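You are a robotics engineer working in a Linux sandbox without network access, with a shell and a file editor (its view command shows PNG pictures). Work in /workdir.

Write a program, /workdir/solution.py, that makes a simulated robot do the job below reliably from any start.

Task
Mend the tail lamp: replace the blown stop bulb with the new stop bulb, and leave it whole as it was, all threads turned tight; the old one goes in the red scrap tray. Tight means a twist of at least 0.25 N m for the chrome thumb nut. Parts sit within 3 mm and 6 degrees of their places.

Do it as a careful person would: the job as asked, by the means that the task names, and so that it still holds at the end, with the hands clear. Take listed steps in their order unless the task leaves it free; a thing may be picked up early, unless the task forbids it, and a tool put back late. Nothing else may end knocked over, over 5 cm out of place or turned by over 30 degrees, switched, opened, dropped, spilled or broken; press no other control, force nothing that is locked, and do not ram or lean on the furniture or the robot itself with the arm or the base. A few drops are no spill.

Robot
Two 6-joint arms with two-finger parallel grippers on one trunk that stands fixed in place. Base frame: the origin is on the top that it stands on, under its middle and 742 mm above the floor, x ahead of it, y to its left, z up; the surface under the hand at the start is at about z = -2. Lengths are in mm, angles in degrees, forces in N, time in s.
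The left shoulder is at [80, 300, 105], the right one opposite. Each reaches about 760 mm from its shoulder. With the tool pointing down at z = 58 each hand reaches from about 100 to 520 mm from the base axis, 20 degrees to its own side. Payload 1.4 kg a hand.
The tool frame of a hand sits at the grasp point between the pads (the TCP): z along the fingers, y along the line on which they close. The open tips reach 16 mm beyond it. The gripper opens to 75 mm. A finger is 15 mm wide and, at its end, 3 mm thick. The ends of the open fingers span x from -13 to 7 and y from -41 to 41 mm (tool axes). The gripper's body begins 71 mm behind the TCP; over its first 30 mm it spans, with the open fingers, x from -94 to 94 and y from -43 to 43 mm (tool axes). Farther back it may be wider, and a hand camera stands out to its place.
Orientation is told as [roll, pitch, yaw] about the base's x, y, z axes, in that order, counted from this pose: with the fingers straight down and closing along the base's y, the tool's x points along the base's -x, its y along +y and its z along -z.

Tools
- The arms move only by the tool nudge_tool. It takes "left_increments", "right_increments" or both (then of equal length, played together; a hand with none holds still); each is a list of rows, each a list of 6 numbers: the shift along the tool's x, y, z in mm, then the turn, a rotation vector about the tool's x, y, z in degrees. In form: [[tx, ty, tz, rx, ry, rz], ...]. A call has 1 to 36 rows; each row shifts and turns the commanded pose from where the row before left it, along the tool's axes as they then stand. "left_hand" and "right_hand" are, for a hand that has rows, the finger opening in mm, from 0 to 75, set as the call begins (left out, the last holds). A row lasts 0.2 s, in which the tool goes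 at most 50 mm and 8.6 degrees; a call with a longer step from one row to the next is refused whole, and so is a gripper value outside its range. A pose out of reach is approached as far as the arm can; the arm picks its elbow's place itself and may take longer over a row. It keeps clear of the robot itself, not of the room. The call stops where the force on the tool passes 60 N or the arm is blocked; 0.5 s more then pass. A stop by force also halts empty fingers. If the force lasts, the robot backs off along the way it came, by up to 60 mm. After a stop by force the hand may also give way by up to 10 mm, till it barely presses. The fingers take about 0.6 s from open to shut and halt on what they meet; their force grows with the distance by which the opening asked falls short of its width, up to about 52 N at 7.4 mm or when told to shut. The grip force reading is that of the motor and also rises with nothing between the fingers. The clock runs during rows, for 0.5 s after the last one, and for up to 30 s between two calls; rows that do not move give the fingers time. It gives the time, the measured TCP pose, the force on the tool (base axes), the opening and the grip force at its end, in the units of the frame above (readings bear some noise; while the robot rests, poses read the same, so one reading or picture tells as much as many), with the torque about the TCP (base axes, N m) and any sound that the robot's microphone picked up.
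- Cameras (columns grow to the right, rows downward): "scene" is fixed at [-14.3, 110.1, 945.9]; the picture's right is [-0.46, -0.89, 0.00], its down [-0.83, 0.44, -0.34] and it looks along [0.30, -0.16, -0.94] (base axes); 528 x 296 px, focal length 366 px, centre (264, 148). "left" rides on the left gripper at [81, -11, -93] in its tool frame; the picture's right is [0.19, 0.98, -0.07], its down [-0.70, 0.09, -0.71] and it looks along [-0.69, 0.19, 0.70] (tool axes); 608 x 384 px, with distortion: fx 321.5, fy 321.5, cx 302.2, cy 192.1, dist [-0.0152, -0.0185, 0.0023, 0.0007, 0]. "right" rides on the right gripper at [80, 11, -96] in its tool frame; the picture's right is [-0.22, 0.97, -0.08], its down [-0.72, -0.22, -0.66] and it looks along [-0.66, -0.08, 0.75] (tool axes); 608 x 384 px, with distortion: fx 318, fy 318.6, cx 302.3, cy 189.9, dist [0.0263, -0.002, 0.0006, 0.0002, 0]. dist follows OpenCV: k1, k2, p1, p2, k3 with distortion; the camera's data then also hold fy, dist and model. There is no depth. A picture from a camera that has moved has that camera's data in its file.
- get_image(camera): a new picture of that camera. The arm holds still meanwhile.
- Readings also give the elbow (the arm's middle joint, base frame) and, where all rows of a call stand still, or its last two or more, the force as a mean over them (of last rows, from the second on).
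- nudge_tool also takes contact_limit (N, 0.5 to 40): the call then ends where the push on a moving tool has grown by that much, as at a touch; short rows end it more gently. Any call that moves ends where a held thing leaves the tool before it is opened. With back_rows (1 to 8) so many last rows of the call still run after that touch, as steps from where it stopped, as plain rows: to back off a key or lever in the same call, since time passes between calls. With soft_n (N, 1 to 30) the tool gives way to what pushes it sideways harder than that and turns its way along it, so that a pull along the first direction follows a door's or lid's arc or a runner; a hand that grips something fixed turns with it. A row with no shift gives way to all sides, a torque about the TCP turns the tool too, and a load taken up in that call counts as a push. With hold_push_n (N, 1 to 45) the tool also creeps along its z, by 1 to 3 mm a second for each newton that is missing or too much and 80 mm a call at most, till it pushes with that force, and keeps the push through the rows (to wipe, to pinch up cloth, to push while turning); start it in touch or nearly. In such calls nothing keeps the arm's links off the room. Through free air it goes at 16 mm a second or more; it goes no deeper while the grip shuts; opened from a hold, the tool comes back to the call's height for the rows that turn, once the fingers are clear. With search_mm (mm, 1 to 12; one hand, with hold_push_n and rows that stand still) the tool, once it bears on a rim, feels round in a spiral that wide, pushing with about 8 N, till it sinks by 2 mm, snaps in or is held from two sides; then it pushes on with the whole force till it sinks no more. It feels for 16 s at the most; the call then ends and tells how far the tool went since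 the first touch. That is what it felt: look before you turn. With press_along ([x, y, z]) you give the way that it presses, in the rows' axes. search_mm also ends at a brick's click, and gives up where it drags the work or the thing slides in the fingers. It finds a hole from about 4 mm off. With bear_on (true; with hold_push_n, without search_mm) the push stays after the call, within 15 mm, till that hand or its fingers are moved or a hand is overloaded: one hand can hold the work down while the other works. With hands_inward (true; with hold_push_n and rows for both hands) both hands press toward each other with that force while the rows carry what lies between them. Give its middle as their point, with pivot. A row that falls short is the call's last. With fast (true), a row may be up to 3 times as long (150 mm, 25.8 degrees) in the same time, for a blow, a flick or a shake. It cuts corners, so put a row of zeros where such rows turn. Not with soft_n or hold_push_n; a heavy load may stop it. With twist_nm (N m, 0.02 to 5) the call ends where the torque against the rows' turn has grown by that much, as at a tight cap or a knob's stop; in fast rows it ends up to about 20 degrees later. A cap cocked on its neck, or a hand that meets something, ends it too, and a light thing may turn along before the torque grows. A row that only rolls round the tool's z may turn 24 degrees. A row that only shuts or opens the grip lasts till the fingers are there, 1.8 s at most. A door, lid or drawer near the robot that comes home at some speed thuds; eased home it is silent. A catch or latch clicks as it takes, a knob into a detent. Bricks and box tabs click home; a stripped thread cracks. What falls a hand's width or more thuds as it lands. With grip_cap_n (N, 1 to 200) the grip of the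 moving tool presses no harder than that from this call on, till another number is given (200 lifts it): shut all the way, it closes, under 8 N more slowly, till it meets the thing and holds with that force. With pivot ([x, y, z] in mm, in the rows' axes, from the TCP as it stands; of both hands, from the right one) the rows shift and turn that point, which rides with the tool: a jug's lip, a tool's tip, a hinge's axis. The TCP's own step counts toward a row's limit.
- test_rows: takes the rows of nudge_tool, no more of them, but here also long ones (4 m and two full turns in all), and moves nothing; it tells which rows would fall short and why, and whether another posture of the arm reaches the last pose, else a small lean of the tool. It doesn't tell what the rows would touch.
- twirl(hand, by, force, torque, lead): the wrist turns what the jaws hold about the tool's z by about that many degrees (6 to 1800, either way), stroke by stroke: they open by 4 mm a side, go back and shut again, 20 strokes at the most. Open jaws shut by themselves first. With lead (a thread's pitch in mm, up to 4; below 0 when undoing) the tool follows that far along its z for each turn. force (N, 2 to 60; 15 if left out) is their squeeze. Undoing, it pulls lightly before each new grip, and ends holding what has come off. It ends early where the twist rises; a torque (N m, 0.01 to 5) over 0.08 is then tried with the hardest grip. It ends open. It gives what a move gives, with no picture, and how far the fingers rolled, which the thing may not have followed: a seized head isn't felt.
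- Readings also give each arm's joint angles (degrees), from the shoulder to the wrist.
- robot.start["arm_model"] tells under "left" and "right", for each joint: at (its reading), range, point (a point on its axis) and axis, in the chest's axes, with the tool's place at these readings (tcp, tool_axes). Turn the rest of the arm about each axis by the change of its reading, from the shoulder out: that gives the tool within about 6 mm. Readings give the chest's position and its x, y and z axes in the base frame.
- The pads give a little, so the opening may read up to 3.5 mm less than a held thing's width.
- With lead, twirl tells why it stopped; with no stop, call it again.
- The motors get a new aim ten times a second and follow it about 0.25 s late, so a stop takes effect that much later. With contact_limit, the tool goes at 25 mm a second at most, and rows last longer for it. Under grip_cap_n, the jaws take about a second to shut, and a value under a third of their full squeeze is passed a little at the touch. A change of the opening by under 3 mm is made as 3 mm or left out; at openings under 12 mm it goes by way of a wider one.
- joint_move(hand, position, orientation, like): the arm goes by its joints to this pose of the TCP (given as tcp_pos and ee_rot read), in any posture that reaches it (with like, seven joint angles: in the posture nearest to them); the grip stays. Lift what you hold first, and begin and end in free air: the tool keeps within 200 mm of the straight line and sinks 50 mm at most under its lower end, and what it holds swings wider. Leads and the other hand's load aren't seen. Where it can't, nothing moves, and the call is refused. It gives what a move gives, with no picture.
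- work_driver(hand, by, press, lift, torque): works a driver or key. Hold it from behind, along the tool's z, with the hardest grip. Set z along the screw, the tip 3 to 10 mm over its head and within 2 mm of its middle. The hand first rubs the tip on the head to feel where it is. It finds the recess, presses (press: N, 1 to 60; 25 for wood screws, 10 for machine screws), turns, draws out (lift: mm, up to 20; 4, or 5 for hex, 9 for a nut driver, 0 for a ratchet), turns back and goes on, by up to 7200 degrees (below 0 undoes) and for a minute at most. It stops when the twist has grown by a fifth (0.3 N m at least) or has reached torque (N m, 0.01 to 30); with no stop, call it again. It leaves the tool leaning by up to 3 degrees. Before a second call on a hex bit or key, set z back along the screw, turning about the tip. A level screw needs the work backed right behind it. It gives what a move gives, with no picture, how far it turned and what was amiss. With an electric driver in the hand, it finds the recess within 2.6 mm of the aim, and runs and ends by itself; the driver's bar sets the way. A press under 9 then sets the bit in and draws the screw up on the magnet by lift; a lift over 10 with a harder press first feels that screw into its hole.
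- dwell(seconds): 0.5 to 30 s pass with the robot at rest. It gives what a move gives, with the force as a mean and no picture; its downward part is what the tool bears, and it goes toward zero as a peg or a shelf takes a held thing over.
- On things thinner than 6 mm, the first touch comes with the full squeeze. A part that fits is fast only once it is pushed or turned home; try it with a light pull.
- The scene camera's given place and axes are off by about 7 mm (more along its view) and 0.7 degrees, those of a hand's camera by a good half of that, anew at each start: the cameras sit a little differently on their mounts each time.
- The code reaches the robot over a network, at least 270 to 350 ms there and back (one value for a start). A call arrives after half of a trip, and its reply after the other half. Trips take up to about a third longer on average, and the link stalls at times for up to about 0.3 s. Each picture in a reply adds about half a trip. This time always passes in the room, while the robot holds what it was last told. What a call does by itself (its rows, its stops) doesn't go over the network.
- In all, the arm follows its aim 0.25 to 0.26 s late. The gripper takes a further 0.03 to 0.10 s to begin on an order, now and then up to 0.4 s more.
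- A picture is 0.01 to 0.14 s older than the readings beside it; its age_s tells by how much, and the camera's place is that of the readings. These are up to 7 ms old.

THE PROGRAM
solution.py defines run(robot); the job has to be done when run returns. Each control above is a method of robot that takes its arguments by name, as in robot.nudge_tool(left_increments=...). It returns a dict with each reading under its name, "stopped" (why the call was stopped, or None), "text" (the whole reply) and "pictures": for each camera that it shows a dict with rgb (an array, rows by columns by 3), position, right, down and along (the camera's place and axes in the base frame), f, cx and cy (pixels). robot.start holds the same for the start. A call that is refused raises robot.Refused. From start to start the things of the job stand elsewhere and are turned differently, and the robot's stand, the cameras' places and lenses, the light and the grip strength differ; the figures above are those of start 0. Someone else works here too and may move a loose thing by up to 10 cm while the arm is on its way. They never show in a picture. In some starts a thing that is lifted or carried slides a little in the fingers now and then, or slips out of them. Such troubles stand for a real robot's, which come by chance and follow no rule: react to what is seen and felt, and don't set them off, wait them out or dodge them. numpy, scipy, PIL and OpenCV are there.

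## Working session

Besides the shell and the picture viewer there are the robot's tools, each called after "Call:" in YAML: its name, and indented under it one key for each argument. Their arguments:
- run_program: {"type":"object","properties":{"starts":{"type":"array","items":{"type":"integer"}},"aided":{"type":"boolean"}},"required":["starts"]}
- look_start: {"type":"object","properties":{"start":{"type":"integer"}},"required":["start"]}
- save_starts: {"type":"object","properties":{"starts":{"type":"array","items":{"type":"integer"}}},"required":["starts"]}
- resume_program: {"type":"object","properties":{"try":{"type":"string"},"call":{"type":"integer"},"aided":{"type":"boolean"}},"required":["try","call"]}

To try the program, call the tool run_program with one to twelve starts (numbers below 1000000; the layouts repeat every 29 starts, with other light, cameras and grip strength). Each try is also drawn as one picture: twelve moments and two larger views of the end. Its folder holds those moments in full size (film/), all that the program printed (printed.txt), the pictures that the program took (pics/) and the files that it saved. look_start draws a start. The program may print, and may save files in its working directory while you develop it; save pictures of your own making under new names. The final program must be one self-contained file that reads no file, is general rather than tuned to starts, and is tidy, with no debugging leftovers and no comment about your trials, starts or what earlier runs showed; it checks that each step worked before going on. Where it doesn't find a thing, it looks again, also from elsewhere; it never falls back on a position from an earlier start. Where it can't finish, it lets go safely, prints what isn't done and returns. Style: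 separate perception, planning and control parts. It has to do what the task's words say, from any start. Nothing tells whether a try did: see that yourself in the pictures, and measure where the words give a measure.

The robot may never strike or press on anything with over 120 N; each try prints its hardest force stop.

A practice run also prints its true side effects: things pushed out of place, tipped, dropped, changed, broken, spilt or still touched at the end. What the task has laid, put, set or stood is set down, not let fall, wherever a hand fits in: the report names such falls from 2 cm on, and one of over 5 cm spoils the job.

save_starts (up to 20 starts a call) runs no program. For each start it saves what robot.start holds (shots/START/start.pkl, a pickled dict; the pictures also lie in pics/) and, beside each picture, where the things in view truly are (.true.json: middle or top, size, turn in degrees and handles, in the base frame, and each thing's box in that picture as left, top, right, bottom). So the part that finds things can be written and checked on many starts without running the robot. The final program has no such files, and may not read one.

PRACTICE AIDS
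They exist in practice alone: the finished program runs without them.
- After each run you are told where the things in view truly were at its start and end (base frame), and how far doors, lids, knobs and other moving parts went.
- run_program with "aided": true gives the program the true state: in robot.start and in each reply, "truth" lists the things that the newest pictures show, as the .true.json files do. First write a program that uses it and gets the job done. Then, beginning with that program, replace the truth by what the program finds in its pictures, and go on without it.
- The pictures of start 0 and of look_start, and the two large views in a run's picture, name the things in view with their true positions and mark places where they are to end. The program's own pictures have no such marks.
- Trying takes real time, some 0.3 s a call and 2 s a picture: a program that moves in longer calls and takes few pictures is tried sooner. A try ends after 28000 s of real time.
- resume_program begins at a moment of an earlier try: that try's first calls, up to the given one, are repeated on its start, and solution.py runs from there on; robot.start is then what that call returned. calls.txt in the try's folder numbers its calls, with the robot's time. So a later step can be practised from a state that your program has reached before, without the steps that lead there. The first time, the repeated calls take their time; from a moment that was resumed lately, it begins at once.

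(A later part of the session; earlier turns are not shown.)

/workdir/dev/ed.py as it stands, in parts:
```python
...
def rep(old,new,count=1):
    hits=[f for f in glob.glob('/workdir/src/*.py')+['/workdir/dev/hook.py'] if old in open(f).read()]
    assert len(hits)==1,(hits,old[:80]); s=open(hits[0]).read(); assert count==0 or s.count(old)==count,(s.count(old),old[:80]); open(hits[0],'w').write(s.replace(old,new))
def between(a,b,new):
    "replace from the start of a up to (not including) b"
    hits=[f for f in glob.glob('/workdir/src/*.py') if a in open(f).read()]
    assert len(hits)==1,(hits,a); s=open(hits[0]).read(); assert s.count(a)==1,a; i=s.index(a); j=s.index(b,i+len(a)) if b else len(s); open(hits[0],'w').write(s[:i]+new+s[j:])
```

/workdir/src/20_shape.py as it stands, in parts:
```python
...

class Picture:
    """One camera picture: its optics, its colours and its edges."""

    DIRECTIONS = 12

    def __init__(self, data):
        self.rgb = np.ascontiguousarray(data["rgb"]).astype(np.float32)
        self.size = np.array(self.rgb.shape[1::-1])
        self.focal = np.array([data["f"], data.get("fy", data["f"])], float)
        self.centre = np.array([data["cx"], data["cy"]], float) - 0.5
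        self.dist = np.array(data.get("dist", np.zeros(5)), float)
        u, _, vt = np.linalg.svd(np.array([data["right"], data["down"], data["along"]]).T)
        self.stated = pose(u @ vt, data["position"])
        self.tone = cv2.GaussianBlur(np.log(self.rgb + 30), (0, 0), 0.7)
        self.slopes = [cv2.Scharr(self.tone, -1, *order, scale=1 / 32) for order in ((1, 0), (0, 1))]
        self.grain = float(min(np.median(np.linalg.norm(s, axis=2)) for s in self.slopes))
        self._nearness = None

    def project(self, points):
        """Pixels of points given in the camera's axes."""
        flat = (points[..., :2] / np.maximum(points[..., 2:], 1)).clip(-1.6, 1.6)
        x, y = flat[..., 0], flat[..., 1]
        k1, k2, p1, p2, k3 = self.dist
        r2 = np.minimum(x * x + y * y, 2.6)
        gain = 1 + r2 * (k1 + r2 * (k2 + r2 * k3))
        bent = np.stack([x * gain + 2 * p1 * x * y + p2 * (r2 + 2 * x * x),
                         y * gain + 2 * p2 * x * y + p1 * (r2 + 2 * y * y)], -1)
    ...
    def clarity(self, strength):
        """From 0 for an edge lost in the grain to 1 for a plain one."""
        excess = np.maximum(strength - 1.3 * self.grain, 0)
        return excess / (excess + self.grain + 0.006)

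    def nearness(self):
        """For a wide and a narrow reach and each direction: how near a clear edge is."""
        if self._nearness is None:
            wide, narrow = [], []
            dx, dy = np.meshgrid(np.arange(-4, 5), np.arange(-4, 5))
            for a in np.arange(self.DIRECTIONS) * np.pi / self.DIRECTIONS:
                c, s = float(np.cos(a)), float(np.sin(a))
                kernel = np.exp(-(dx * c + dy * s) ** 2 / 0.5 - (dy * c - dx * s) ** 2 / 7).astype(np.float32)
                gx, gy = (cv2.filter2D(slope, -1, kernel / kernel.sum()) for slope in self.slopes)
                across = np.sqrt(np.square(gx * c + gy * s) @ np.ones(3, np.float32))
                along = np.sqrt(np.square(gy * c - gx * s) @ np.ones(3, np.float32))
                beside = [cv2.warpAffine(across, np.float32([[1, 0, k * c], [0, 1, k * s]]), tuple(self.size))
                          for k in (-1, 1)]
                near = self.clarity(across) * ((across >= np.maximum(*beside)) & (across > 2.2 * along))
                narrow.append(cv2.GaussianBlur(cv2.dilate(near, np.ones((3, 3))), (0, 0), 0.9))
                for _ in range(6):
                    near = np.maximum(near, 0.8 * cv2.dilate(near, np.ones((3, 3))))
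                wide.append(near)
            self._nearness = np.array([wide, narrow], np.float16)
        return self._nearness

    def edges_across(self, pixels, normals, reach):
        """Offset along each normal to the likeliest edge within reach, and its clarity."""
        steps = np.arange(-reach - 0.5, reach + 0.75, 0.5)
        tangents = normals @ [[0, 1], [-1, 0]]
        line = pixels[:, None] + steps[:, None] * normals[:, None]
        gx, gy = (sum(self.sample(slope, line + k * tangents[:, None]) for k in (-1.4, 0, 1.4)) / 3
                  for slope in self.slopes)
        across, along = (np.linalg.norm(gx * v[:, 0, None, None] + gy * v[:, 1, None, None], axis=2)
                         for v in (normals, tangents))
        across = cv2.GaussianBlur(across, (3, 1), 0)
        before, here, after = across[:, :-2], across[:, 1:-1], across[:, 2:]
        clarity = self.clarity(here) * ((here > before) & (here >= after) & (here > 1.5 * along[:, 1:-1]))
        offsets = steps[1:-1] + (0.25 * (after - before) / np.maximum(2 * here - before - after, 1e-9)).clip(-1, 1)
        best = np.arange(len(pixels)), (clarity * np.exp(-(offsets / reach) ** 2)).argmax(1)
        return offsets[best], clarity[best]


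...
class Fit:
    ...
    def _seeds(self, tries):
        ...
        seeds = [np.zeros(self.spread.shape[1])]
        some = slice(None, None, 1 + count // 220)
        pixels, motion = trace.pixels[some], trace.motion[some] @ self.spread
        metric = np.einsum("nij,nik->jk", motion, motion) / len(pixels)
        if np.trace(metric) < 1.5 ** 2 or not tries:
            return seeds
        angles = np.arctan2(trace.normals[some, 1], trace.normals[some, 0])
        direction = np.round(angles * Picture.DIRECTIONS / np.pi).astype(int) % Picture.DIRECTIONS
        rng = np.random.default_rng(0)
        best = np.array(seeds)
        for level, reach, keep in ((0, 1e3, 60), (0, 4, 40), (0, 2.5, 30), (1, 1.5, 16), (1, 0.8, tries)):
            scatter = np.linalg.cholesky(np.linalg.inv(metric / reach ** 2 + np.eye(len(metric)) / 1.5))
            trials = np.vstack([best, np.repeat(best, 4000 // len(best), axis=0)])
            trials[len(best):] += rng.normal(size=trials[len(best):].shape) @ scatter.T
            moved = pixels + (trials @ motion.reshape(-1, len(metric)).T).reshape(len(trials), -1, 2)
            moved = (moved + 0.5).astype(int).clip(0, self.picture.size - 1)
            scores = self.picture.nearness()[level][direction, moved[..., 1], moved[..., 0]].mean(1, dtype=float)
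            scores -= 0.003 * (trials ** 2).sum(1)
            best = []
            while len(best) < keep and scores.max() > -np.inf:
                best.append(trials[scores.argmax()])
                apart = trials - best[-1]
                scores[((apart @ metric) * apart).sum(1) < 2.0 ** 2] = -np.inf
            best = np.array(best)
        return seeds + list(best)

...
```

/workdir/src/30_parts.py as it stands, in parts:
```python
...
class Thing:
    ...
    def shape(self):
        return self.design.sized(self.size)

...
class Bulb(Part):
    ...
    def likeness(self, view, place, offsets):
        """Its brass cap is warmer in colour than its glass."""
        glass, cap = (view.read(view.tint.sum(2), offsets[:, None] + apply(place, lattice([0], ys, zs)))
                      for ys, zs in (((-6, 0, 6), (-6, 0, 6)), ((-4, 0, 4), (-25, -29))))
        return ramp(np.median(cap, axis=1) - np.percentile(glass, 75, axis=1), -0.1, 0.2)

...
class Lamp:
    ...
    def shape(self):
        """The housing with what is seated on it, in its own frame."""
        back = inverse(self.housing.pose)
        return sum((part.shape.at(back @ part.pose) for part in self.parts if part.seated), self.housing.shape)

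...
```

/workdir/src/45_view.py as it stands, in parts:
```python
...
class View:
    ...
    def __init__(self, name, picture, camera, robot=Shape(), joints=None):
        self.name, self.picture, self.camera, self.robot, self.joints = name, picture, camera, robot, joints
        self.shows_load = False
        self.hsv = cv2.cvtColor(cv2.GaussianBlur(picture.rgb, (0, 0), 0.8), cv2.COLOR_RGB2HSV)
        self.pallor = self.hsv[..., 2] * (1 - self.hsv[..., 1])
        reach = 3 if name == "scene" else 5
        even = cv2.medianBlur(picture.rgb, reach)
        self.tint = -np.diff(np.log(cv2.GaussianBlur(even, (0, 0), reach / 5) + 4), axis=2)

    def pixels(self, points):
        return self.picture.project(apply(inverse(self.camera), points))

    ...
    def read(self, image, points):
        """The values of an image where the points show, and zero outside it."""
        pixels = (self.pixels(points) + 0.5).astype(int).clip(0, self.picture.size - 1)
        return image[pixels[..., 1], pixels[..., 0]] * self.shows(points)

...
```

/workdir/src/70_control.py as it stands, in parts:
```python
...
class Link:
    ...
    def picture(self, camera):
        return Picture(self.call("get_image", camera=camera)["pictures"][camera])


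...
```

```bash
cd /workdir && cat src/75_worker.py src/80_job.py; cat dev/hook.py dev/rec.py | head -120
```

```text
# ======================================================================
# Control: looking for things, taking them and putting them in their places
# ======================================================================

class Worker:
    LEEWAY = 2.3  # how far a part may seem off the height at which it belongs

    def __init__(self, robot):
        self.link = Link(robot)
        self.arms = {side: Arm(self.link, side) for side in SIDES}
        self.mounts = {side: camera_mount(Picture(robot.start["pictures"][side]), arm.read_pose, arm.opening)
                       for side, arm in self.arms.items()}
        self.bench, self.planner, self.busy, self.views = None, None, None, []

    # ------------------------------------------------------------------ moving

    def joints(self):
        return {side: arm.joints for side, arm in self.arms.items()}

    def travel(self, arm, goal, opening=None):
        widest = max(arm.opening, opening or 0)
        for posture in self.planner.route(arm.side, arm.joints, goal, widest, arm.load):
            arm.follow([posture], 22 if arm.load else 30, rest=1, opening=opening)
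            if np.abs(arm.joints - posture).max() > 5:
                arm.ease()
                raise NoWay(f"the {arm.side} arm was held up")

    def engage(self, arm):
        """Makes this the working arm, and sends the other to rest."""
        if self.busy not in (None, arm):
            self.travel(self.busy, REST)
        self.busy = arm

    def go(self, arm, tool, opening=None):
        self.engage(arm)
        arm.play = np.zeros(6)
        self.travel(arm, arm.joints_for(tool).clip(Linkage.LOW, Linkage.HIGH), opening)

    # ------------------------------------------------------------------ looking

    def snap(self, arm):
        return arm.side, self.link.picture(arm.side), self.joints(), arm.opening, arm.load

    def adopt_calibration(self):
        for side, arm in self.arms.items():
            arm.linkage = self.bench.calibration.linkages[side]

    def look(self, arm):
        """Takes a picture, and from it where the hand is and how its load lies."""
        shot = self.snap(arm)
        view = self.bench.hand_view(*shot)
        arm.play = self.bench.sight(view)
        self.adopt_calibration()
        view.shows_load = bool(arm.load) and self.bench.follow_load(arm.load, view, arm.opening)
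        return view

    def look_at(self, point, thing, sides=SIDES, yaw=0):
        """A close view of a point, or None if no camera gets there."""
        arms = [arm for arm in self.arms.values() if arm.load] or [self.arms[side] for side in sides]
        choices = [(arm, *self.planner.viewpoint(arm.side, point, thing, yaw)) for arm in arms]
        for arm, _, tool in sorted(choices, key=lambda choice: choice[1] + 4 * (choice[0] is not self.busy)):
            if tool is not None:
                with contextlib.suppress(NoWay):
                    self.go(arm, tool, None if arm.load else 75)
                    return self.look(arm)
        return None

    def sweep(self):
        """Pictures from both hands, drawn in and swung over the bench; they end at rest."""
        shots = []
        for arm in self.arms.values():
            for swing in (80, 35, -10, REST[0]):
                arm.follow([np.r_[swing, REST[1:]]], rest=1, opening=0)
                shots.append(self.snap(arm))
        return shots

    def survey(self):
        """Finds the lamp, calibrates both arms by it and maps the bench."""
        for arm in self.arms.values():
            arm.follow([np.r_[arm.joints[0], REST[1:]]], opening=0)
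        shots, scene = self.sweep(), self.link.picture("scene")
        pictures = [("scene", scene)] + [shot[:2] for shot in shots]
        places = (find_lamp(View(name, picture, picture.stated)) for name, picture in pictures)
        place = next((place for place in places if place is not None), None)
        if place is None:
            raise Trouble("the lamp is not to be seen")
        bench = self.bench = Bench(self.mounts, place)
        self.planner = Planner(bench)
        views = [bench.hand_view(*shot) for shot in shots]
        bench.calibrate(views)
        self.adopt_calibration()
        self.views = views + [bench.scene_view(scene, self.joints())]
        bench.learn_colours(self.views)
        bench.map_clutter(self.views)
        for side, nut in zip(SIDES, bench.lamp.nuts):
            for yaw in (-70, 0, 70):
                point = apply(bench.lamp.housing.pose, [0.6 * nut.x, 0, 88])
                self.views += filter(None, [self.look_at(point, bench.lamp.housing, [side], yaw)])
        for view in self.views:
            if view.name in SIDES:
                bench.place_camera(view)

    def places_to_look(self, thing):
        """Where it was, where something like it shows, and last what the lamp and the distance hide."""
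        if thing.pose is not None:
            last = thing.pose[:3, 3] * (X + Y)
            yield from [last] + list(last + ring(75, corners=4))
            self.engage(None)
            self.views = [self.bench.hand_view(*shot) for shot in self.sweep()]
            self.views.append(self.bench.scene_view(self.link.picture("scene"), self.joints()))
        leads = self.bench.leads(thing, self.views)
        yield from leads[:2]
        yield from apply(self.bench.lamp.housing.pose, lattice([-90, 0, 90], [70], [0]))
        yield from leads[2:6]
        yield from apply(self.bench.lamp.housing.pose, [[0, -70, 0], [-170, 0, 0], [170, 0, 0]])
        yield from lattice([400, 250, 120], range(-525, 526, 150), [0])

    def find(self, thing):
        """Sees from close by where a loose thing lies; if it has fallen, views from two sides have to agree."""
        looks = [(0, 0), (70, 12), (-70, 12)] if thing.fallen else [(0, 45)] * 3
        for point in self.places_to_look(thing):
            for yaw, within in looks:
                view = self.look_at(point * (X + Y) + 12 * Z, thing, yaw=yaw)
                place = self.bench.search(thing, view).find(point, 200) if view else None
                if place is not None:
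                    before, point = point, apply(place, thing.middle)
                    if np.linalg.norm((point - before)[:2]) < within:
                        self.bench.note(thing, place, view)
                        return view
                elif yaw == 0:
                    break
        raise Trouble(f"the {thing.name} is not to be found")

    def is_in_seat(self, part, views, lowest, highest, needed=1):
        """Whether so many views show a part square over its seat, between these heights; then it counts as seated."""
        heights = (self.bench.height_in_seat(part, view, (lowest + highest) / 2) for view in views if view)
        heights = (h for h in heights if h is not None and lowest - self.LEEWAY < h < highest + self.LEEWAY)
        heights = list(itertools.islice(heights, needed))
        part.seated = len(heights) == needed
        if part.seated:
            part.pose, part.fallen = raised(part.seat, np.clip(np.mean(heights), lowest, highest)), False
        return part.seated

    def check_seat(self, part, lowest, highest):
        """Sees that a part is in its seat, if need be from other sides too."""
        part.pose = raised(part.seat, highest)
        part.go_astray()
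        views = (self.look(self.busy) if yaw is None else self.look_at(part.pose[:3, 3], part, yaw=yaw)
                 for yaw in (None, 0, 70))
        if not self.is_in_seat(part, views, lowest, highest):
            raise Trouble(f"the {part.name} does not sit right")

    def locate(self, part):
        """Finds a part that is out of its seat. If it fell over the lamp, it may be back in it or lie on the lamp."""
        point = apply(part.pose, part.middle) * (X + Y) + Housing.PLATE_TOP * Z
        if part.fallen and self.bench.lamp.housing.distance(point) < 45 + part.SPAN:
            views = list(filter(None, (self.look_at(point, part, yaw=yaw) for yaw in (-90, 0, 90))))
            if self.is_in_seat(part, views, 0, part.LANDING, needed=2):
                return
            place = self.bench.hunt(part, views)
            if place is not None:
                return part.turn_up(place)
        self.find(part)

    # ------------------------------------------------------------------ taking and putting

    def come_over(self, arm, tool, part):
        """Takes the open fingers over the pose in which they are to hold a part; returns a view from there."""
        try:
            self.go(arm, raised(tool, part.RISE), part.opening)
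        except NoWay:
            self.planner.shunned[arm.side].append(tool)
            raise
        return self.look(arm)

    def descend(self, arm, tool, rise):
        """Brings the open fingers straight down to a pose, unless they meet something."""
        arm.settle(raised(tool, rise), 1.5, 3)
        for _ in range(2):
            arm.line(tool, 6, contact_limit=10)
            if arm.pose[2, 3] < tool[2, 3] + 6:
                return
        arm.line(raised(tool, rise))
        self.planner.shunned[arm.side].append(tool)
        raise Trouble("something is in the fingers' way")

    def clasp(self, arm, part, force=None):
        """Shuts the fingers and checks that the part is between them."""
        if abs(arm.grip(force or part.SQUEEZE) + 2 - part.width) > max(4, part.width / 9):
            arm.set_fingers(part.opening)
            arm.line(raised(arm.pose, part.RISE))
            part.go_astray()
            raise Trouble(f"the fingers missed the {part.name}")

    def pick(self, part, carry, force=None):
        arm, part.pose = self.arms[carry.side], carry.start
        view = self.come_over(arm, part.pose @ carry.grasp, part)
        if not part.seated:
            place = self.bench.search(part, view).confirm(part.pose)
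            if place is None:
                raise Trouble(f"the {part.name} is no longer where it was")
            part.pose = place
        tool = part.pose @ carry.grasp
        self.descend(arm, tool, part.RISE)
        arm.settle(tool)
        self.clasp(arm, part, force)
        arm.take_up(part)
        return arm

    def lift(self, arm):
        """Draws the load straight up, pulling harder while it sticks."""
        start, aim, part = arm.pose, arm.aim, arm.load
        for extra in (0, 12, 24, 36):
            arm.line(raised(start, part.RISE + extra), 4, bearing=True, rest=1)
            if arm.pose[2, 3] - start[2, 3] > part.RISE - 12:
                arm.accept_sag()
                arm.line(raised(start, part.RISE), 6)
                return
        arm.follow([aim], 4, rest=1, bearing=True)
        self.release(arm)
        raise Trouble(f"the {part.name} does not come loose")

    def release(self, arm):
        part = arm.let_go()
        arm.set_fingers(part.opening)
        arm.line(raised(arm.pose, part.RISE), 8, rest=1)

    def lower(self, arm, goal):
        """Sets the load down by feel."""
        tool = goal @ inverse(arm.load.in_hand)
        arm.line(raised(tool, 10))
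        arm.settle(raised(tool, 10), 2, 2)
        for _ in range(3):
            arm.line(raised(tool, -10), 2, contact_limit=4)
            if arm.pose[2, 3] < tool[2, 3] + 3:
                break

    def hover(self, arm, goals):
        """Takes the load over the best of the goals; returns that goal and a view from there."""
        part = arm.load
        for _ in range(8):
            _, goal = self.planner.destination(arm.side, part, inverse(part.in_hand), goals)
            if goal is None:
                break
            with contextlib.suppress(NoWay):
                self.go(arm, raised(goal, part.RISE) @ inverse(part.in_hand))
                return goal, self.look(arm)
            goals = [choice for choice in goals if np.linalg.norm(step_between(choice[0], goal)) > 28]
        raise Trouble(f"the {part.name} can't be brought to its place as it is held")

    def put_by(self, arm, spots):
        """Sets the load down on one of the spots that is bare, and sees that it lies there."""
        part = arm.load
        for _ in range(4):
            goal, view = self.hover(arm, spots)
            footprint = apply(goal, part.cloud())[:, None] * (X + Y) + ring(8, corners=4)
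            if self.bench.is_bare(view, footprint.reshape(-1, 3)):
                break
            self.bench.clutter.add(goal[:3, 3], 20, 15)
            spots = [spot for spot in spots if distance(spot[0], goal) > 60]
        else:
            raise Trouble(f"there is no room for the {part.name}")
        self.lower(arm, goal)
        self.release(arm)
        tipped = abs(goal[2, 2] - part.lying()[2, 2]) > 0.05
        place = None if tipped else self.bench.search(part, self.look(arm)).confirm(goal)
        part.fallen = place is None
        if part.fallen:
            self.find(part)
        else:
            part.pose = place

    def choose_carry(self, part, goals, seating):
        """Round a part that seems hemmed in, the margin kept from unknown things is given up bit by bit."""
        for _ in range(3):
            with contextlib.suppress(Trouble):
                return self.planner.carry(part, goals, seating)
            self.bench.clutter.pare(part.bulk(margin=45).at(part.pose))
        return self.planner.carry(part, goals, seating)

    def fetch(self, part, goals, seating=False):
        """Takes a part so that it can be brought to one of the goals, laying it anew first if need be."""
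        for _ in range(5):
            carry = self.choose_carry(part, goals, seating)
            arm = self.pick(part, carry)
            self.lift(arm)
            self.look(arm)
            if carry.goals is goals:
                return arm
            self.put_by(arm, carry.goals)
        raise Trouble(f"the {part.name} can't be brought to its place")

    def try_seat(self, arm, way_round, aside):
        """Lowers the load into its seat, aiming that far aside; returns the height at which it came to rest."""
        part = arm.load
        entry, landing = part.ENTRY * part.size, part.LANDING * part.size

        def goal(above):
            return shift(*aside) @ raised(part.seat @ way_round, above)

        def height():
            return (arm.pose @ part.in_hand - goal(0))[2, 3]

        arm.line(goal(entry + 5) @ inverse(part.in_hand), 4, rest=1)
        if not self.look(arm).shows_load:
            raise Trouble(f"the {part.name} does not show in the fingers")
        arm.settle(goal(entry + 4.5) @ inverse(part.in_hand), 1.5)
        arm.dip(goal(entry), 4)
        if height() > entry - 2:
            arm.rub()
        for _ in range(2):
            if height() > entry - 2:
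                break
            place = arm.pose @ part.in_hand
            below = flat_pose(*place[:2, 3], goal(landing - 5)[2, 3], heading(place[:3, 0]))
            arm.line(below @ inverse(part.in_hand), 1.5, bearing=True, rest=2)
            if height() < landing + self.LEEWAY:
                break
< truncated lines 319-404 >
...ly["stopped"])

    def screw_down(self, nut):
        """Turns a nut until it withstands the full twist, and sees that it is down on its seat."""
        stroke = self.planner.stroke(nut)
        yaws, share = stroke.yaws[::-1], np.ptp(stroke.yaws) / 360
        arm, height = self.come_to_nut(stroke, yaws[0])
        twists, tight = itertools.chain([self.TIGHT] * 2, itertools.repeat(self.TIGHT_ENOUGH)), False
        for _ in range(int(10 / share)):
            if self.turn_down(stroke, height, self.SNUG, yaws, 30, push=4.0 * (height > nut.LANDING - 1.5)):
                tight = self.turn_down(stroke, height, next(twists), yaws[:10], 2.5, force=self.HARDEST_GRIP)
                if tight:
                    break
            height = max(height - share * nut.PITCH, 0)
        arm.line(stroke.tool(yaws[0], nut.RISE), rest=1)
        self.check_seat(nut, 0, nut.LANDING)
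        if not tight or nut.height > self.LEEWAY:
            self.take_off(nut)
            raise Trouble(f"the {nut.name} does not run down its thread")

    # ------------------------------------------------------------------ steps

    def take_stock(self):
        self.survey()
        for thing in (self.bench.tray, self.bench.lamp.new_bulb):
            self.views.append(self.find(thing))
        self.bench.map_clutter(self.views)

    def spots_for(self, part):
        """Places to put a part by that leave room for the surround and for the work on the socket."""
        lamp, reserved = self.bench.lamp, []
        if lamp.surround.seated and part is not lamp.surround:
            spots = self.planner.spots(lamp.surround, lamp.surround.seat)
            carry = self.planner.carry(lamp.surround, spots, False)
            _, spot = self.planner.destination(carry.side, lamp.surround, carry.grasp, spots)
            reserved = apply(spot, lamp.surround.cloud())
        if part is lamp.lens:
            reserved = apply(part.seat, np.vstack([ring(radius) for radius in (60, 90, 120)]))
        return self.planner.spots(part, part.seat, reserved)

    def take_off(self, part):
        if not part.seated:
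            self.locate(part)
        if part.seated or part.perched:
            spots = self.spots_for(part)
            self.put_by(self.unscrew(part) if isinstance(part, Nut) and part.seated else self.fetch(part, spots), spots)

    def is_scrapped(self):
        tray = self.bench.tray
        if tray.holds_bulb(self.find(tray)):
            return True
        views = (self.look_at(tray.pose[:3, 3], tray, yaw=yaw) for yaw in (-90, 90))
        return any(view and tray.holds_bulb(view) for view in views)

    def scrap(self, bulb):
        tray = self.bench.tray
        if bulb.seated or not self.is_scrapped():
            if not bulb.seated:
                self.locate(bulb)
            arm = self.fetch(bulb, self.planner.places_in(tray, bulb))
            for _ in range(3):
                self.find(tray)
                goal, view = self.hover(arm, self.planner.places_in(tray, bulb))
                if self.bench.search(tray, view).has_colour(tray.pose):
                    break
            else:
                raise Trouble("the tray does not show under the hand")
            self.lower(arm, goal)
            self.release(arm)
            if not self.is_scrapped():
                raise Trouble(f"the {bulb.name} does not show in the tray")
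        bulb.pose = None

    def press_home(self, bulb):
        """Pushes a bulb down, harder each time, until it withstands a light pull."""
        arm = self.pick(bulb, self.planner.carry(bulb, [(place, 0.0) for place in bulb.alike(bulb.seat)], True),
                        self.FIRM_GRIP)
        start = arm.pose
        for force in (34, 41, 48):
            arm.bear_down(force)
            loose = arm.tug()
            if not loose:
                break
            arm.line(start, 3, bearing=True)
        self.release(arm)
        self.check_seat(bulb, 0, bulb.LANDING if loose else 0.7)
        if loose:
            raise Trouble(f"the {bulb.name} does not hold in its socket")

    def put_on(self, part):
        if not part.seated:
            self.locate(part)
        if not part.seated:
            self.seat(part)
        if isinstance(part, Bulb):
            self.press_home(part)
        elif isinstance(part, Nut):
            self.screw_down(part)

    def steps(self):
        yield "find the lamp, the tray and the new bulb", self.take_stock
        lamp = self.bench.lamp
        covers = [lamp.lens, lamp.surround] + lamp.nuts
        plan = [("take off", self.take_off, part) for part in covers[::-1]]
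        plan += [("scrap", self.scrap, lamp.old_bulb), ("put in", self.put_on, lamp.new_bulb)]
        plan += [("put back", self.put_on, part) for part in covers]
        for verb, action, part in plan:
            yield f"{verb} the {part.name}", functools.partial(action, part)
        yield "draw the hands back", functools.partial(self.engage, None)

    def recover(self):
        arm = self.busy
        if arm and arm.load:
            self.put_by(arm, self.planner.spots_as_held(arm.load, arm.pose))

    def unload(self):
        """Lowers what a hand holds onto whatever is under it."""
        arm = self.busy
        if arm and arm.load:
            place = arm.pose @ arm.load.in_hand
            bottom = raised(arm.pose, -arm.load.lowest(place))
            for _ in range(3):
                arm.line(bottom, 3, contact_limit=4)
            self.release(arm)

    def give_up(self):
        """Lays down what a hand still holds and draws the hands back, as far as that can be done."""
        for step in (self.recover, self.recover, self.unload, functools.partial(self.engage, None)):
            with contextlib.suppress(Trouble):
                step()

    def attempt(self, action):
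        for tries_left in reversed(range(self.ATTEMPTS)):
            try:
                self.recover()
                return action()
            except Trouble:
                if not tries_left:
                    raise

    def run(self):
        for name, action in self.steps():
            try:
                self.attempt(action)
            except Trouble as trouble:
                self.give_up()
                print(f"Not done: {name}, and what follows it ({trouble}).")
                return


def run(robot):
    Repair(robot).run()
import io as _io, traceback as _tb, os as _os
class _P(_pk.Pickler):
    def persistent_id(s,o):
        if isinstance(o,type) and globals().get(o.__name__) is o: return o.__name__
        if isinstance(o,Link): return '@link'
        if isinstance(o,View): return '@none'
class _U(_pk.Unpickler):
    def persistent_load(s,n): return s.link if n=='@link' else None if n=='@none' else globals()[n]
def _p(T): return None if T is None else f'{np.array2string(T[:3,3],precision=1,suppress_small=True)} tilt {angle_between(T[:3,2],Z):.1f} yaw {heading(T[:3,0]):.1f}'
def _wrap(cls,name,after=None,before=None):
    f=getattr(cls,name)
    def g(*a,**k):
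        if before: before(*a,**k)
        t=_time.process_time(); r=f(*a,**k); _G['dt']=_time.process_time()-t
        if after: after(r,*a,**k)
        return r
    setattr(cls,name,g)
_G={}
_TN={'nut':'chrome thumb nut','surround':'chrome lamp surround','red lens':'red tail lens','amber lens':'amber tail lens','blown':'blown stop bulb','new':'new stop bulb','tray':'red scrap tray'}
def _truth(thing,T):
    rec=_G['rec']; G=_G.get('G')
    if G is None or T is None: return ''
    n=next(v for k,v in _TN.items() if k in thing.name); b=thing.boxes; c=apply(T,(b[:,0].min(0)+b[:,1].max(0))/2+(Z if 'bulb' in n else 0))
    L=[(c-apply(G,t['centre']),t) for t in rec.things().get(n,[])]
    if not L: return ''
    d,t=min(L,key=lambda x:np.linalg.norm(x[0])); return f" ERR {d.round(1)} ttilt {t['tilt']}"
def _fit(r,f,pic,shape,guess,spread,screen=Shape(),tries=4):
    t=Trace(pic,shape,f.place,screen); dump('fit',dict(n=getattr(pic,'n',0),px=t.pixels.astype(np.float32),match=f.match),{'pictures':{}}); _G['fit']=f; _G['best']=max(_G.get('best',0),f.merit); _G.setdefault('fits',[]).append((round(float(f.match),2),f.count)); del _G['fits'][:-3]
_wrap(Fit,'__init__',_fit)
_wrap(Link,'picture',lambda r,s,c:setattr(r,'n',_G['rec'].n))
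_m=lambda:f"m{_G['fit'].match:.2f}/{_G['fit'].count}"
_wrap(Bench,'sight',lambda r,b,v:say('sight',v.picture.n,v.name,_m(),'play',r,'size',round(b.calibration.size*260,1),'z',b.calibration.stand[2,3].round(1)))
_wrap(Bench,'follow_load',lambda r,b,p,v,o:say('inhand',p.name,_G['fits'][-2:],step_between(_G['ih'],p.in_hand),_truth(p,v.camera@inverse(b.calibration.mounts[v.name])@p.in_hand)),lambda b,p,v,o:_G.update(ih=p.in_hand))
_wrap(Bench,'height_in_seat',lambda r,b,p,v,h:say('inseat',p.name,v.picture.n,_m(),'NO' if r is None else '',step_between(p.seat,_G['fit'].pose),_truth(p,_G['fit'].pose)))
_wrap(Bench,'leads',lambda r,b,t,v:say('leads',t.name,[p[:2].round().tolist() for p in r[:5]],round(_G['dt'],1)))
_wrap(Search,'confirm',lambda r,s,g,*a,**k:say('confirm',s.thing.name,s.view.picture.n,_m(),'score',s.scores(g if r is None else r)[0].round(2),'NO '+_p(g) if r is None else _p(r),'' if r is None else (r-g)[:3,3].round(1),_truth(s.thing,r)))
_wrap(Search,'find',lambda r,s,m,*a:say('confirm',s.thing.name,s.view.picture.n,f"m{_G['best']:.2f}",'score',0 if r is None else s.scores(r)[0].round(2),'NO' if r is None else _p(r),_truth(s.thing,r)),lambda *a:_G.update(best=0))
_wrap(Bench,'hunt',lambda r,b,p,v:say('hunt',p.name,[x.picture.n for x in v],_p(r),_truth(p,r),round(_G['dt']),'s; truth',[(apply(_G['G'],t['centre']).round(),t['tilt']) for k,n in _TN.items() if k in p.name for t in _G['rec'].things().get(n,[])]),lambda b,p,v:_save(f'hunt{v[0].picture.n}.pkl',(b,p,[(x.picture.n,x.camera) for x in v])))
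def _save(name,o):
    import gzip
    with gzip.open(name,'wb',1) as f: _P(f).dump(o)
_wrap(Planner,'carry',lambda r,s,p,g,*a,**k:say('carry',p.name,r.side,round(r.cost,1),'direct' if r.goals is g else 'RELAY',_p(r.start@r.grasp@FINGERS_DOWN),round(_G['dt'],1),'s'))
_wrap(Planner,'stroke',lambda r,s,n:say('stroke',r.side,r.yaws[[0,-1]],_p(r.tool(0,0)@FINGERS_DOWN)))
_wrap(Worker,'hover',lambda r,s,a,g:say('hover',a.load.name,_p(r[0]),'q',a.joints.round()))
_wrap(Worker,'release',before=lambda s,a,*x,**k:say('release',a.load.name,_p(a.pose@a.load.in_hand),'vs seat',((a.pose@a.load.in_hand)-a.load.seat)[:3,3]))
_wrap(Arm,'settle',lambda r,a,g,*x,**k:say('  settled',step_between(a.pose,g)))
_wrap(Arm,'ease',before=lambda a:a.load and say('ease at',_rel(a),a.reading('force')))
_rel=lambda a:np.r_[apply(a.pose@a.load.in_hand,a.load.tip)-apply(a.load.seat,a.load.tip),angle_between((a.pose@a.load.in_hand)[:3,2],Z),wrap(heading((a.pose@a.load.in_hand)[:3,0])-heading(a.load.seat[:3,0]),180)*(a.load.SPAN>0)]
for _n in ('rub','bear_down','dip'): _wrap(Arm,_n,lambda r,a,*x,_n=_n,**k:say(_n,_G['rec'].n-_G['n0'],'calls',_rel(a),a.reading('force')),lambda *x,**k:_G.update(n0=_G['rec'].n))
_wrap(Tray,'holds_bulb',lambda r,t,v:say('holds',v.picture.n,r))
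_wrap(Search,'has_colour',lambda r,s,p:r or _G.get('hunting') or say('NOCOLOUR',s.thing.name,s.view.picture.n))
_wrap(Bench,'hunt',lambda *a:_G.update(hunting=0),lambda *a:_G.update(hunting=1))
_wrap(Arm,'tug',lambda r,a:say('  tug',r))
def _tr(s,*a):
    Exception.__init__(s,*a); say('TROUBLE',_G['rec'].n,*a)
    if 'not to be found' in a[0] or _G['rec'].n>1400: raise SystemError('dev stop')
Trouble.__init__=_tr
def run(robot):
    import gzip
    rec=_G['rec']=Rec(robot); skip=0
    if RESUME:
        u=_U(gzip.open(RESUME)); u.link=Link(rec); job,skip,rec.n,_G['G']=u.load(); job.views=[]
        for t in [job.bench.lamp.housing]+job.bench.lamp.parts: t.design=t.outline()
        C=job.bench.clutter
        if not hasattr(C,'unseen'):
            C.floor=C.points[:,:,0]; C.unseen=(C.heights==60)&(C.floor[...,0]<200); m=(C.floor[...,0]<130)&(abs(abs(C.floor[...,1])-295)<135); C.heights[m]=C.heights[m].clip(0,10); C._measure()
    else: job=Repair(rec)
    plain=Repair.steps
    def steps(s):
        for k,(name,action) in enumerate(plain(s)):
            if k<skip: continue
            if k==1 and not RESUME and robot.start.get('truth'):
                T={t['name']:t for t in robot.start['truth']}; t=T['chrome lamp surround']; N=[np.array(x['centre']) for x in robot.start['truth'] if 'nut' in x['name']]
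                yaw=t['yaw']+(wrap(heading(N[1]-N[0])-t['yaw'],180) if len(N)>1 else 0)
                _G['G']=s.bench.lamp.housing.pose@inverse(flat_pose(*t['centre'][:2],t['centre'][2]-57.2*t['size'][0]/260,yaw)); say('true size',t['size'])
            if k:
                with gzip.open(f'step{k}.pkl','wb',1) as f: _P(f).dump((s,k,rec.n,_G.get('G')))
            say('STEP',k,name,'call',rec.n,'t',s.link.readings['time_s'],'cpu',round(_time.process_time()))
            if k>=STOP: return
            yield name,action
    Repair.steps=steps
    try: EXTRA(job) if EXTRA else job.run()
    except Exception: say(_tb.format_exc()); raise
    say('END',rec.n)
import pickle as _pk, time as _time
_STD=('tcp_pos','ee_rot','_force','mean force','_torque','gripper_width','joint angles','elbow','chest','time_s','joints allow','taken')
def say(*a):
    with open('trace.txt','a') as f, np.printoptions(precision=2,suppress=True,linewidth=200): print(*a,file=f)
def dump(name,kw,d):
    with open('log.pkl','ab') as f: _pk.dump((name,kw,d),f)
def note(**kw): dump('note',kw,{'pictures':{}})
class Rec:
    def __init__(s,robot):
        s._r=robot; s.start=robot.start; s.Refused=robot.Refused; s._add('start',{},robot.start); s.n=0; s.truth=robot.start.get('truth')
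    def _add(s,name,kw,rep):
        d={k:v for k,v in rep.items() if k!='pictures'}
        d['pictures']={c:{**{k:v for k,v in p.items() if k!='rgb'},'png':cv2.imencode('.png',np.ascontiguousarray(p['rgb'][...,::-1]))[1].tobytes()} for c,p in rep.get('pictures',{}).items()}
        dump(name,kw,d)
    def __getattr__(s,name):
        if name.startswith('_'): raise AttributeError(name)
        def call(**kw):
            rep=getattr(s._r,name)(**kw); s.n+=1; rep['n']=s.n; s._add(name,kw,rep); s.truth=rep.get('truth') or s.truth
            side=kw.get('hand') or ('left' if 'left_increments' in kw else 'right')
            ex=' / '.join(l for l in rep['text'].split('\n') if not any(k in l.split(':')[0] for k in _STD))
            a=' '.join(f"{k}={len(v) if 'incre' in k else np.round(v,2) if not isinstance(v,(str,bool)) else v}" for k,v in kw.items()).replace('_increments','')
            if 'time_s' in rep: say(f"  #{s.n} {name[:5]} {a} t={rep['time_s']}",*[np.array(rep[side+'_'+k]) for k in ('tcp_pos','ee_rot','force')],'w',rep[side+'_gripper_width'],rep[side+'_finger_force'],('>> '+ex) if ex else '')
            else: say(f"  #{s.n} {name[:5]} {a}",ex)
            return rep
        return call
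    def things(s):
        T={}
        for t in s.truth or []: T.setdefault(t['name'],[]).append(t)
        return T
```

```bash
cd /workdir && sed -n '316,346p' src/75_worker.py; sed -n 1,62p src/80_job.py; cat dev/ed.py dev/all.py dev/a1.py; cat dev/s.sh
```

```text
            arm.line(below @ inverse(part.in_hand), 1.5, bearing=True, rest=2)
            if height() < landing + self.LEEWAY:
                break
            arm.rub()
        reached = height()
        arm.ease()
        return reached

    def seat(self, part):
        """Fetches a part, lowers it into its seat and sees that it lies there.

        The camera tells least well how far off a nut is; the height at which it is stopped mends that.
        """
        goals = [(place, 0.0) for place in part.alike(part.seat)]
        arm = self.fetch(part, goals, seating=True)
        goal, view = self.hover(arm, goals)
        way_round = pose((inverse(part.seat) @ goal)[:3, :3])
        clear = raised(part.seat @ way_round, part.RISE)
        sight_line, misjudged = apply(clear, part.tip) - view.camera[:3, 3], np.zeros(3)
        arm.settle(clear @ inverse(part.in_hand))
        for aside in apply(turn(Z, heading(sight_line)), part.PRECISION * np.dot(part.AIMS, [X, Y])):
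            height = self.try_seat(arm, way_round, misjudged + aside)
            if height < part.LANDING * part.size + self.LEEWAY:
                self.release(arm)
                return self.check_seat(part, 0.5 * part.LANDING, part.LANDING)
            if isinstance(part, Nut):
                misjudged = sight_line / sight_line[2] * np.clip(misjudged[2] + height - part.ENTRY * part.size, -2, 2)
        arm.line(clear @ inverse(part.in_hand), 4)
        raise Trouble(f"the {part.name} does not go into its seat")


# ======================================================================
# The job
# ======================================================================

class Repair(Worker):
    SNUG, TIGHT_ENOUGH, TIGHT = 0.2, 0.29, 0.35
    FIRM_GRIP, HARDEST_GRIP = 40, 200
    ATTEMPTS = 5

    # ------------------------------------------------------------------ turning nuts

    def come_to_nut(self, stroke, yaw):
        nut, arm = stroke.nut, self.arms[stroke.side]
        seen = self.bench.height_in_seat(nut, self.come_over(arm, stroke.tool(yaw, 0), nut), nut.height)
        height = nut.height if seen is None else np.clip(seen, 0, nut.LANDING)
        self.descend(arm, stroke.tool(yaw, height), nut.RISE - height)
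        return arm, height

    def grip_nut(self, stroke, yaw, height, force=None):
        arm, nut = self.arms[stroke.side], stroke.nut
        nut.pose = raised(nut.seat, height)
        arm.settle(stroke.tool(yaw, height), 1.5, 3)
        self.clasp(arm, nut, force)

    def wind_back(self, stroke, yaws, height):
        arm = self.arms[stroke.side]
        arm.set_fingers(stroke.nut.opening)
        arm.trace([stroke.tool(yaw, height) for yaw in yaws], 30)

    def unscrew(self, nut):
        """Turns a nut until a light pull lifts it; ends holding it."""
        stroke = self.planner.stroke(nut)
        yaws, share = stroke.yaws, np.ptp(stroke.yaws) / 360
        arm, height = self.come_to_nut(stroke, yaws[0])
        for _ in range(int(12 / share)):
            self.grip_nut(stroke, yaws[0], height, self.HARDEST_GRIP if height < 1.5 else None)
            height = min(height + share * nut.PITCH, nut.LANDING)
            arm.trace([stroke.tool(yaw, height) for yaw in yaws[1:]], 30, bearing=True, rest=1)
            if height > nut.LANDING - 1.8 and arm.tug():
                nut.pose = arm.pose @ inverse(stroke.grasp)
                arm.take_up(nut)
                arm.line(stroke.tool(yaws[-1], nut.RISE), 5, rest=1)
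                self.look(arm)
                return arm
            self.wind_back(stroke, yaws[-2::-1], height)
        arm.line(stroke.tool(yaws[0], nut.RISE))
        raise Trouble(f"the {nut.name} does not come off")

    def turn_down(self, stroke, height, twist, yaws, stride, push=0.0, force=None):
        """One clockwise stroke; tells whether the nut withstood it with that twist."""
        arm = self.arms[stroke.side]
        self.grip_nut(stroke, yaws[0], height, force)
        reply = arm.trace([stroke.tool(yaw, height - push) for yaw in yaws[1:]], stride, bearing=True, twist_nm=twist)
        reached = np.argmin([angle_between(stroke.tool(yaw, 0)[:3, 1], arm.pose[:3, 1]) for yaw in yaws])
        if push and not reply["stopped"]:
            arm.ease()
        self.wind_back(stroke, yaws[reached::-1], height)
        return bool(reply["stopped"])

    def screw_down(self, nut):
        """Turns a nut until it withstands the full twist, and sees that it is down on its seat."""
        stroke = self.planner.stroke(nut)
import glob
def rep(old,new,count=1):
    hits=[f for f in glob.glob('/workdir/src/*.py')+['/workdir/dev/hook.py'] if old in open(f).read()]
    assert len(hits)==1,(hits,old[:80]); s=open(hits[0]).read(); assert count==0 or s.count(old)==count,(s.count(old),old[:80]); open(hits[0],'w').write(s.replace(old,new))
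def between(a,b,new):
    "replace from the start of a up to (not including) b"
    hits=[f for f in glob.glob('/workdir/src/*.py') if a in open(f).read()]
    assert len(hits)==1,(hits,a); s=open(hits[0]).read(); assert s.count(a)==1,a; i=s.index(a); j=s.index(b,i+len(a)) if b else len(s); open(hits[0],'w').write(s[:i]+new+s[j:])
from lg import *
import glob,json,sys,time
exec(''.join(open(f).read() for f in sorted(glob.glob('/workdir/src/*.py'))))
def rpose(d,s): return pose(Rotation.from_euler('xyz',d[s+'_ee_rot'],degrees=True).as_matrix(),d[s+'_tcp_pos'])@FINGERS_DOWN
import gzip
class _U(pickle.Unpickler):
    def persistent_load(s,n): return None if n[0]=='@' else globals()[n]
def state(run,k): return _U(gzip.open(f'/workdir/runs/{run}/step{k}.pkl')).load()[0]
@functools.lru_cache(None)
def pics(run):
    rd={}; out={}
    for n,kw,d in load(run):
        rd={**rd,**d}
        if n=='get_image': out[d['n']]=(kw['camera'],d['pictures'][kw['camera']],rd)
    return out
def getview(run,n,bench):
    c,p,rd=pics(run)[n]; p=Picture(dict(p,rgb=cv2.imdecode(np.frombuffer(p['png'],np.uint8),1)[...,::-1])); q={s:Linkage(s).joints_for(rpose(rd,s)) for s in SIDES}
    v=bench.scene_view(p,q) if c=='scene' else bench.hand_view(c,p,q,rd[c+'_gripper_width'],None); v.rd=rd; return v
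_s=open('/workdir/dev/sf.py').read(); exec(_s[_s.index('def draw'):_s.index("exec(open('/workdir/src/30")]); exec(_s[_s.index('def scan'):_s.index('def tagged')])
from all import *
np.set_printoptions(suppress=True,precision=1,linewidth=200)
def why(P,side,q,opening,load=None):
    self=P; balls=hand_balls(side,round(opening))
    if load: balls=np.vstack([balls,np.pad(apply(load.in_hand,load.cloud()),((0,0),(0,1)))])
    pts=apply(P.linkage(side).tool_pose(q),balls[:,:3]); idle=P.linkage(SIDES[side=='right'])
    G={'floor':pts[:,2]+4,'clutter':P.bench.clutter.distance(pts)+1}
    for n,r in zip(['col','upper'],P.linkage(side).rods(q)[:2]): G[n]=distance_to_rod(pts,*r)-3
    for i,r in enumerate(P.bench.mast()): G[f'mast{i}']=distance_to_rod(pts,*r)-3
    for t in P.bench.things(): G[t.name]=t.distance(pts)
    n=min(G,key=lambda k:(G[k]-balls[:,3]).min()); i=(G[n]-balls[:,3]).argmin(); return n,round((G[n]-balls[:,3]).min(),1),balls[i],pts[i]
if __name__=='__main__':
    j=state('018_start2',6); P=j.planner; b=j.bench.lamp.new_bulb
    v=getview('018_start2',257,j.bench); goals=[(p,0.) for p in b.alike(b.seat)]
    c=P.carry(b,goals,True); q=P.linkage('left').joints_for(raised(c.start@c.grasp,b.RISE)); print(v.joints,q)
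    for x in np.linspace(v.joints,q,8): print(why(P,'left',x,75))
    for h in (30,65,110): print(P.lifted('left',v.joints,h),P.lifted('left',q,h),why(P,'left',P.lifted('left',q,h),75))
    j=state('018_start1',4); P=j.planner; b=j.bench.lamp.lens; v=getview('018_start1',223,j.bench); sp=j.spots_for(b); c=P.carry(b,sp,False); b.in_hand=inverse(c.grasp); b.seated=False
    g=P.destination('left',b,c.grasp,sp)[1];q=P.linkage('left').joints_for(raised(g@c.grasp,b.RISE)); print(v.joints,q,g[:3,3])
    for x in np.linspace(v.joints,q,8): print(why(P,'left',x,45,b))
    for h in (30,65,110): print(P.lifted('left',v.joints,h),P.lifted('left',q,h),why(P,'left',P.lifted('left',q,h),45,b))
# s.sh run-prefix : troubles, big in-hand shifts, dips
for d in /workdir/runs/$1*; do echo "== $(basename $d)" $(awk '/^STEP/{printf "%s@%s ",$2,$(NF-4)}' $d/trace.txt); awk '/^STEP/{s=$2} /^TROUBLE|^Traceback|Error/{print s": "$0} /^dip/{n[s]++} /^rub/{r[s]++} /RELAY/{print s": RELAY"} /heard: (thud|crack)|left the|slipped/{print s": "$1,substr($0,index($0,">>"),110)} END{for(k in n) printf "dips%s=%s/%s ",k,n[k],r[k]; print ""}' $d/trace.txt | cut -c1-150 | awk '!s[$0]++'; python3 - $d <<'P'
import sys,re
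for l in open(sys.argv[1]+'/trace.txt'):
    if l.startswith('inhand'):
        v=list(map(float,re.findall(r'\] \[([^\]]*)\]',l)[0].split()))
        if max(map(abs,v))>3: print('   ',l.strip()[:140])
P
done
python3 - $1 <<'P'
import sys,re,glob,math
for d in sorted(glob.glob(f'/workdir/runs/{sys.argv[1]}*')):
    last={}
    for l in open(d+'/trace.txt'):
        m=re.match(r'confirm (.*) (\d+) m\S+ score \S+ \[([^\]]*)\]',l)
        if m:
            p=list(map(float,m[3].split()))
            if m[1] in last and math.dist(p,last[m[1]])>9: print('MOVED',d[-12:],m[1],m[2],last[m[1]],p)
            last[m[1]]=p
P
```

```bash
cd /workdir && git status 2>/dev/null | head -2; cp -r src /tmp/src_031; cat > dev/e1.py <<'E'
from ed import *
rep('''class Picture:
    """One camera picture: its optics, its colours and its edges."""
''','''def bulky(method):
    """A property that is kept only for the last few objects that were asked for it."""
    return property(functools.lru_cache(maxsize=4)(method))


class Picture:
    """One camera picture: its optics, its colours and its edges."""
''')
rep('''        self.rgb = np.ascontiguousarray(data["rgb"]).astype(np.float32)
        self.size = np.array(self.rgb.shape[1::-1])
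''','''        self.raw = np.ascontiguousarray(data["rgb"])
        self.size = np.array(self.raw.shape[1::-1])
''')
rep('''        self.tone = cv2.GaussianBlur(np.log(self.rgb + 30), (0, 0), 0.7)
        self.slopes = [cv2.Scharr(self.tone, -1, *order, scale=1 / 32) for order in ((1, 0), (0, 1))]
        self.grain = float(min(np.median(np.linalg.norm(s, axis=2)) for s in self.slopes))
        self._nearness = None
''','''        self.grain = float(min(np.median(np.linalg.norm(s, axis=2)) for s in self.slopes))

    @property
    def rgb(self):
        return self.raw.astype(np.float32)

    @bulky
    def slopes(self):
        tone = cv2.GaussianBlur(np.log(self.rgb + 30), (0, 0), 0.7)
        return [cv2.Scharr(tone, -1, *order, scale=1 / 32) for order in ((1, 0), (0, 1))]
''')
between('    def nearness(self):','    def edges_across','''    @bulky
    def nearness(self):
        """For a wide and a narrow reach and each direction: how near a clear edge is."""
        wide, narrow = result = np.zeros((2, self.DIRECTIONS, *self.raw.shape[:2]), np.float16)
        dx, dy = np.meshgrid(np.arange(-4, 5), np.arange(-4, 5))
        for n, a in enumerate(np.arange(self.DIRECTIONS) * np.pi / self.DIRECTIONS):
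            c, s = float(np.cos(a)), float(np.sin(a))
            kernel = np.exp(-(dx * c + dy * s) ** 2 / 0.5 - (dy * c - dx * s) ** 2 / 7).astype(np.float32)
            gx, gy = (cv2.filter2D(slope, -1, kernel / kernel.sum()) for slope in self.slopes)
            across = np.sqrt(np.square(gx * c + gy * s) @ np.ones(3, np.float32))
            along = np.sqrt(np.square(gy * c - gx * s) @ np.ones(3, np.float32))
            beside = [cv2.warpAffine(across, np.float32([[1, 0, k * c], [0, 1, k * s]]), tuple(self.size))
                      for k in (-1, 1)]
            near = self.clarity(across) * ((across >= np.maximum(*beside)) & (across > 2.2 * along))
            narrow[n] = cv2.GaussianBlur(cv2.dilate(near, np.ones((3, 3))), (0, 0), 0.9)
            for _ in range(6):
                near = np.maximum(near, 0.8 * cv2.dilate(near, np.ones((3, 3))))
            wide[n] = near
        return result

''')
rep('''        rng = np.random.default_rng(0)
        best = np.array(seeds)
''','''        rng = np.random.default_rng(0)

        def support(batch):
            moved = pixels + (batch @ motion.reshape(-1, len(metric)).T).reshape(len(batch), -1, 2)
            moved = (moved + 0.5).astype(int).clip(0, self.picture.size - 1)
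            return self.picture.nearness[level][direction, moved[..., 1], moved[..., 0]].mean(1, dtype=float)

        best = np.array(seeds)
''')
between('''            moved = pixels + (trials @''','''            best = []
''','''            scores = np.hstack([support(batch) for batch in np.array_split(trials, 16)]) - 0.003 * (trials ** 2).sum(1)
''')
between('''        self.hsv = cv2.cvtColor''','''    def pixels(self, points):''','''
    @bulky
    def hsv(self):
        return cv2.cvtColor(cv2.GaussianBlur(self.picture.rgb, (0, 0), 0.8), cv2.COLOR_RGB2HSV)

    @bulky
    def pallor(self):
        return self.hsv[..., 2] * (1 - self.hsv[..., 1])

    @bulky
    def tint(self):
        """The logarithms of red over green and of green over blue, which shadows hardly change."""
        reach = 3 if self.name == "scene" else 5
        even = cv2.medianBlur(self.picture.rgb, reach)
        return -np.diff(np.log(cv2.GaussianBlur(even, (0, 0), reach / 5) + 4), axis=2)

    @bulky
    def warmth(self):
        return self.tint.sum(2)

''')
rep('view.read(view.tint.sum(2), offsets','view.read(view.warmth, offsets')
E
cd dev && python3 e1.py && timeout 550 python3 rp.py 031_start139; python3 -c "
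import numpy,os;print(numpy.__version__);print({k:v for k,v in os.environ.items() if 'THREAD' in k})"
```

```text
(87, 87, 0.7)
__init__ (131, 147, 1.7)
sweep (153, 153, 2.0)
__init__ (169, 189, 3.2)
calibrate (197, 196, 14.1)
learn_colours (196, 196, 16.7)
map_clutter (212, 263, 20.3)
survey (236, 263, 32.5)
leads (239, 263, 42.5)
find (239, 263, 51.7)
leads (250, 263, 63.1)
find (250, 263, 64.9)
map_clutter (271, 297, 71.3)
attempt (271, 297, 71.3)
attempt (266, 297, 82.9)
attempt (251, 297, 93.5)
attempt (251, 297, 102.4)
attempt (257, 297, 108.9)
find (257, 297, 126.5)
find (257, 297, 135.8)
attempt (257, 297, 135.9)
find (257, 297, 137.4)
attempt (257, 297, 147.5)
find (257, 297, 149.4)
attempt (257, 297, 156.3)
find (257, 297, 160.4)
attempt (257, 297, 173.0)
find (257, 297, 175.3)
attempt (257, 297, 191.8)
find (257, 297, 194.7)
attempt (257, 297, 213.7)
attempt (257, 297, 213.8)
2.3.5
{}
```

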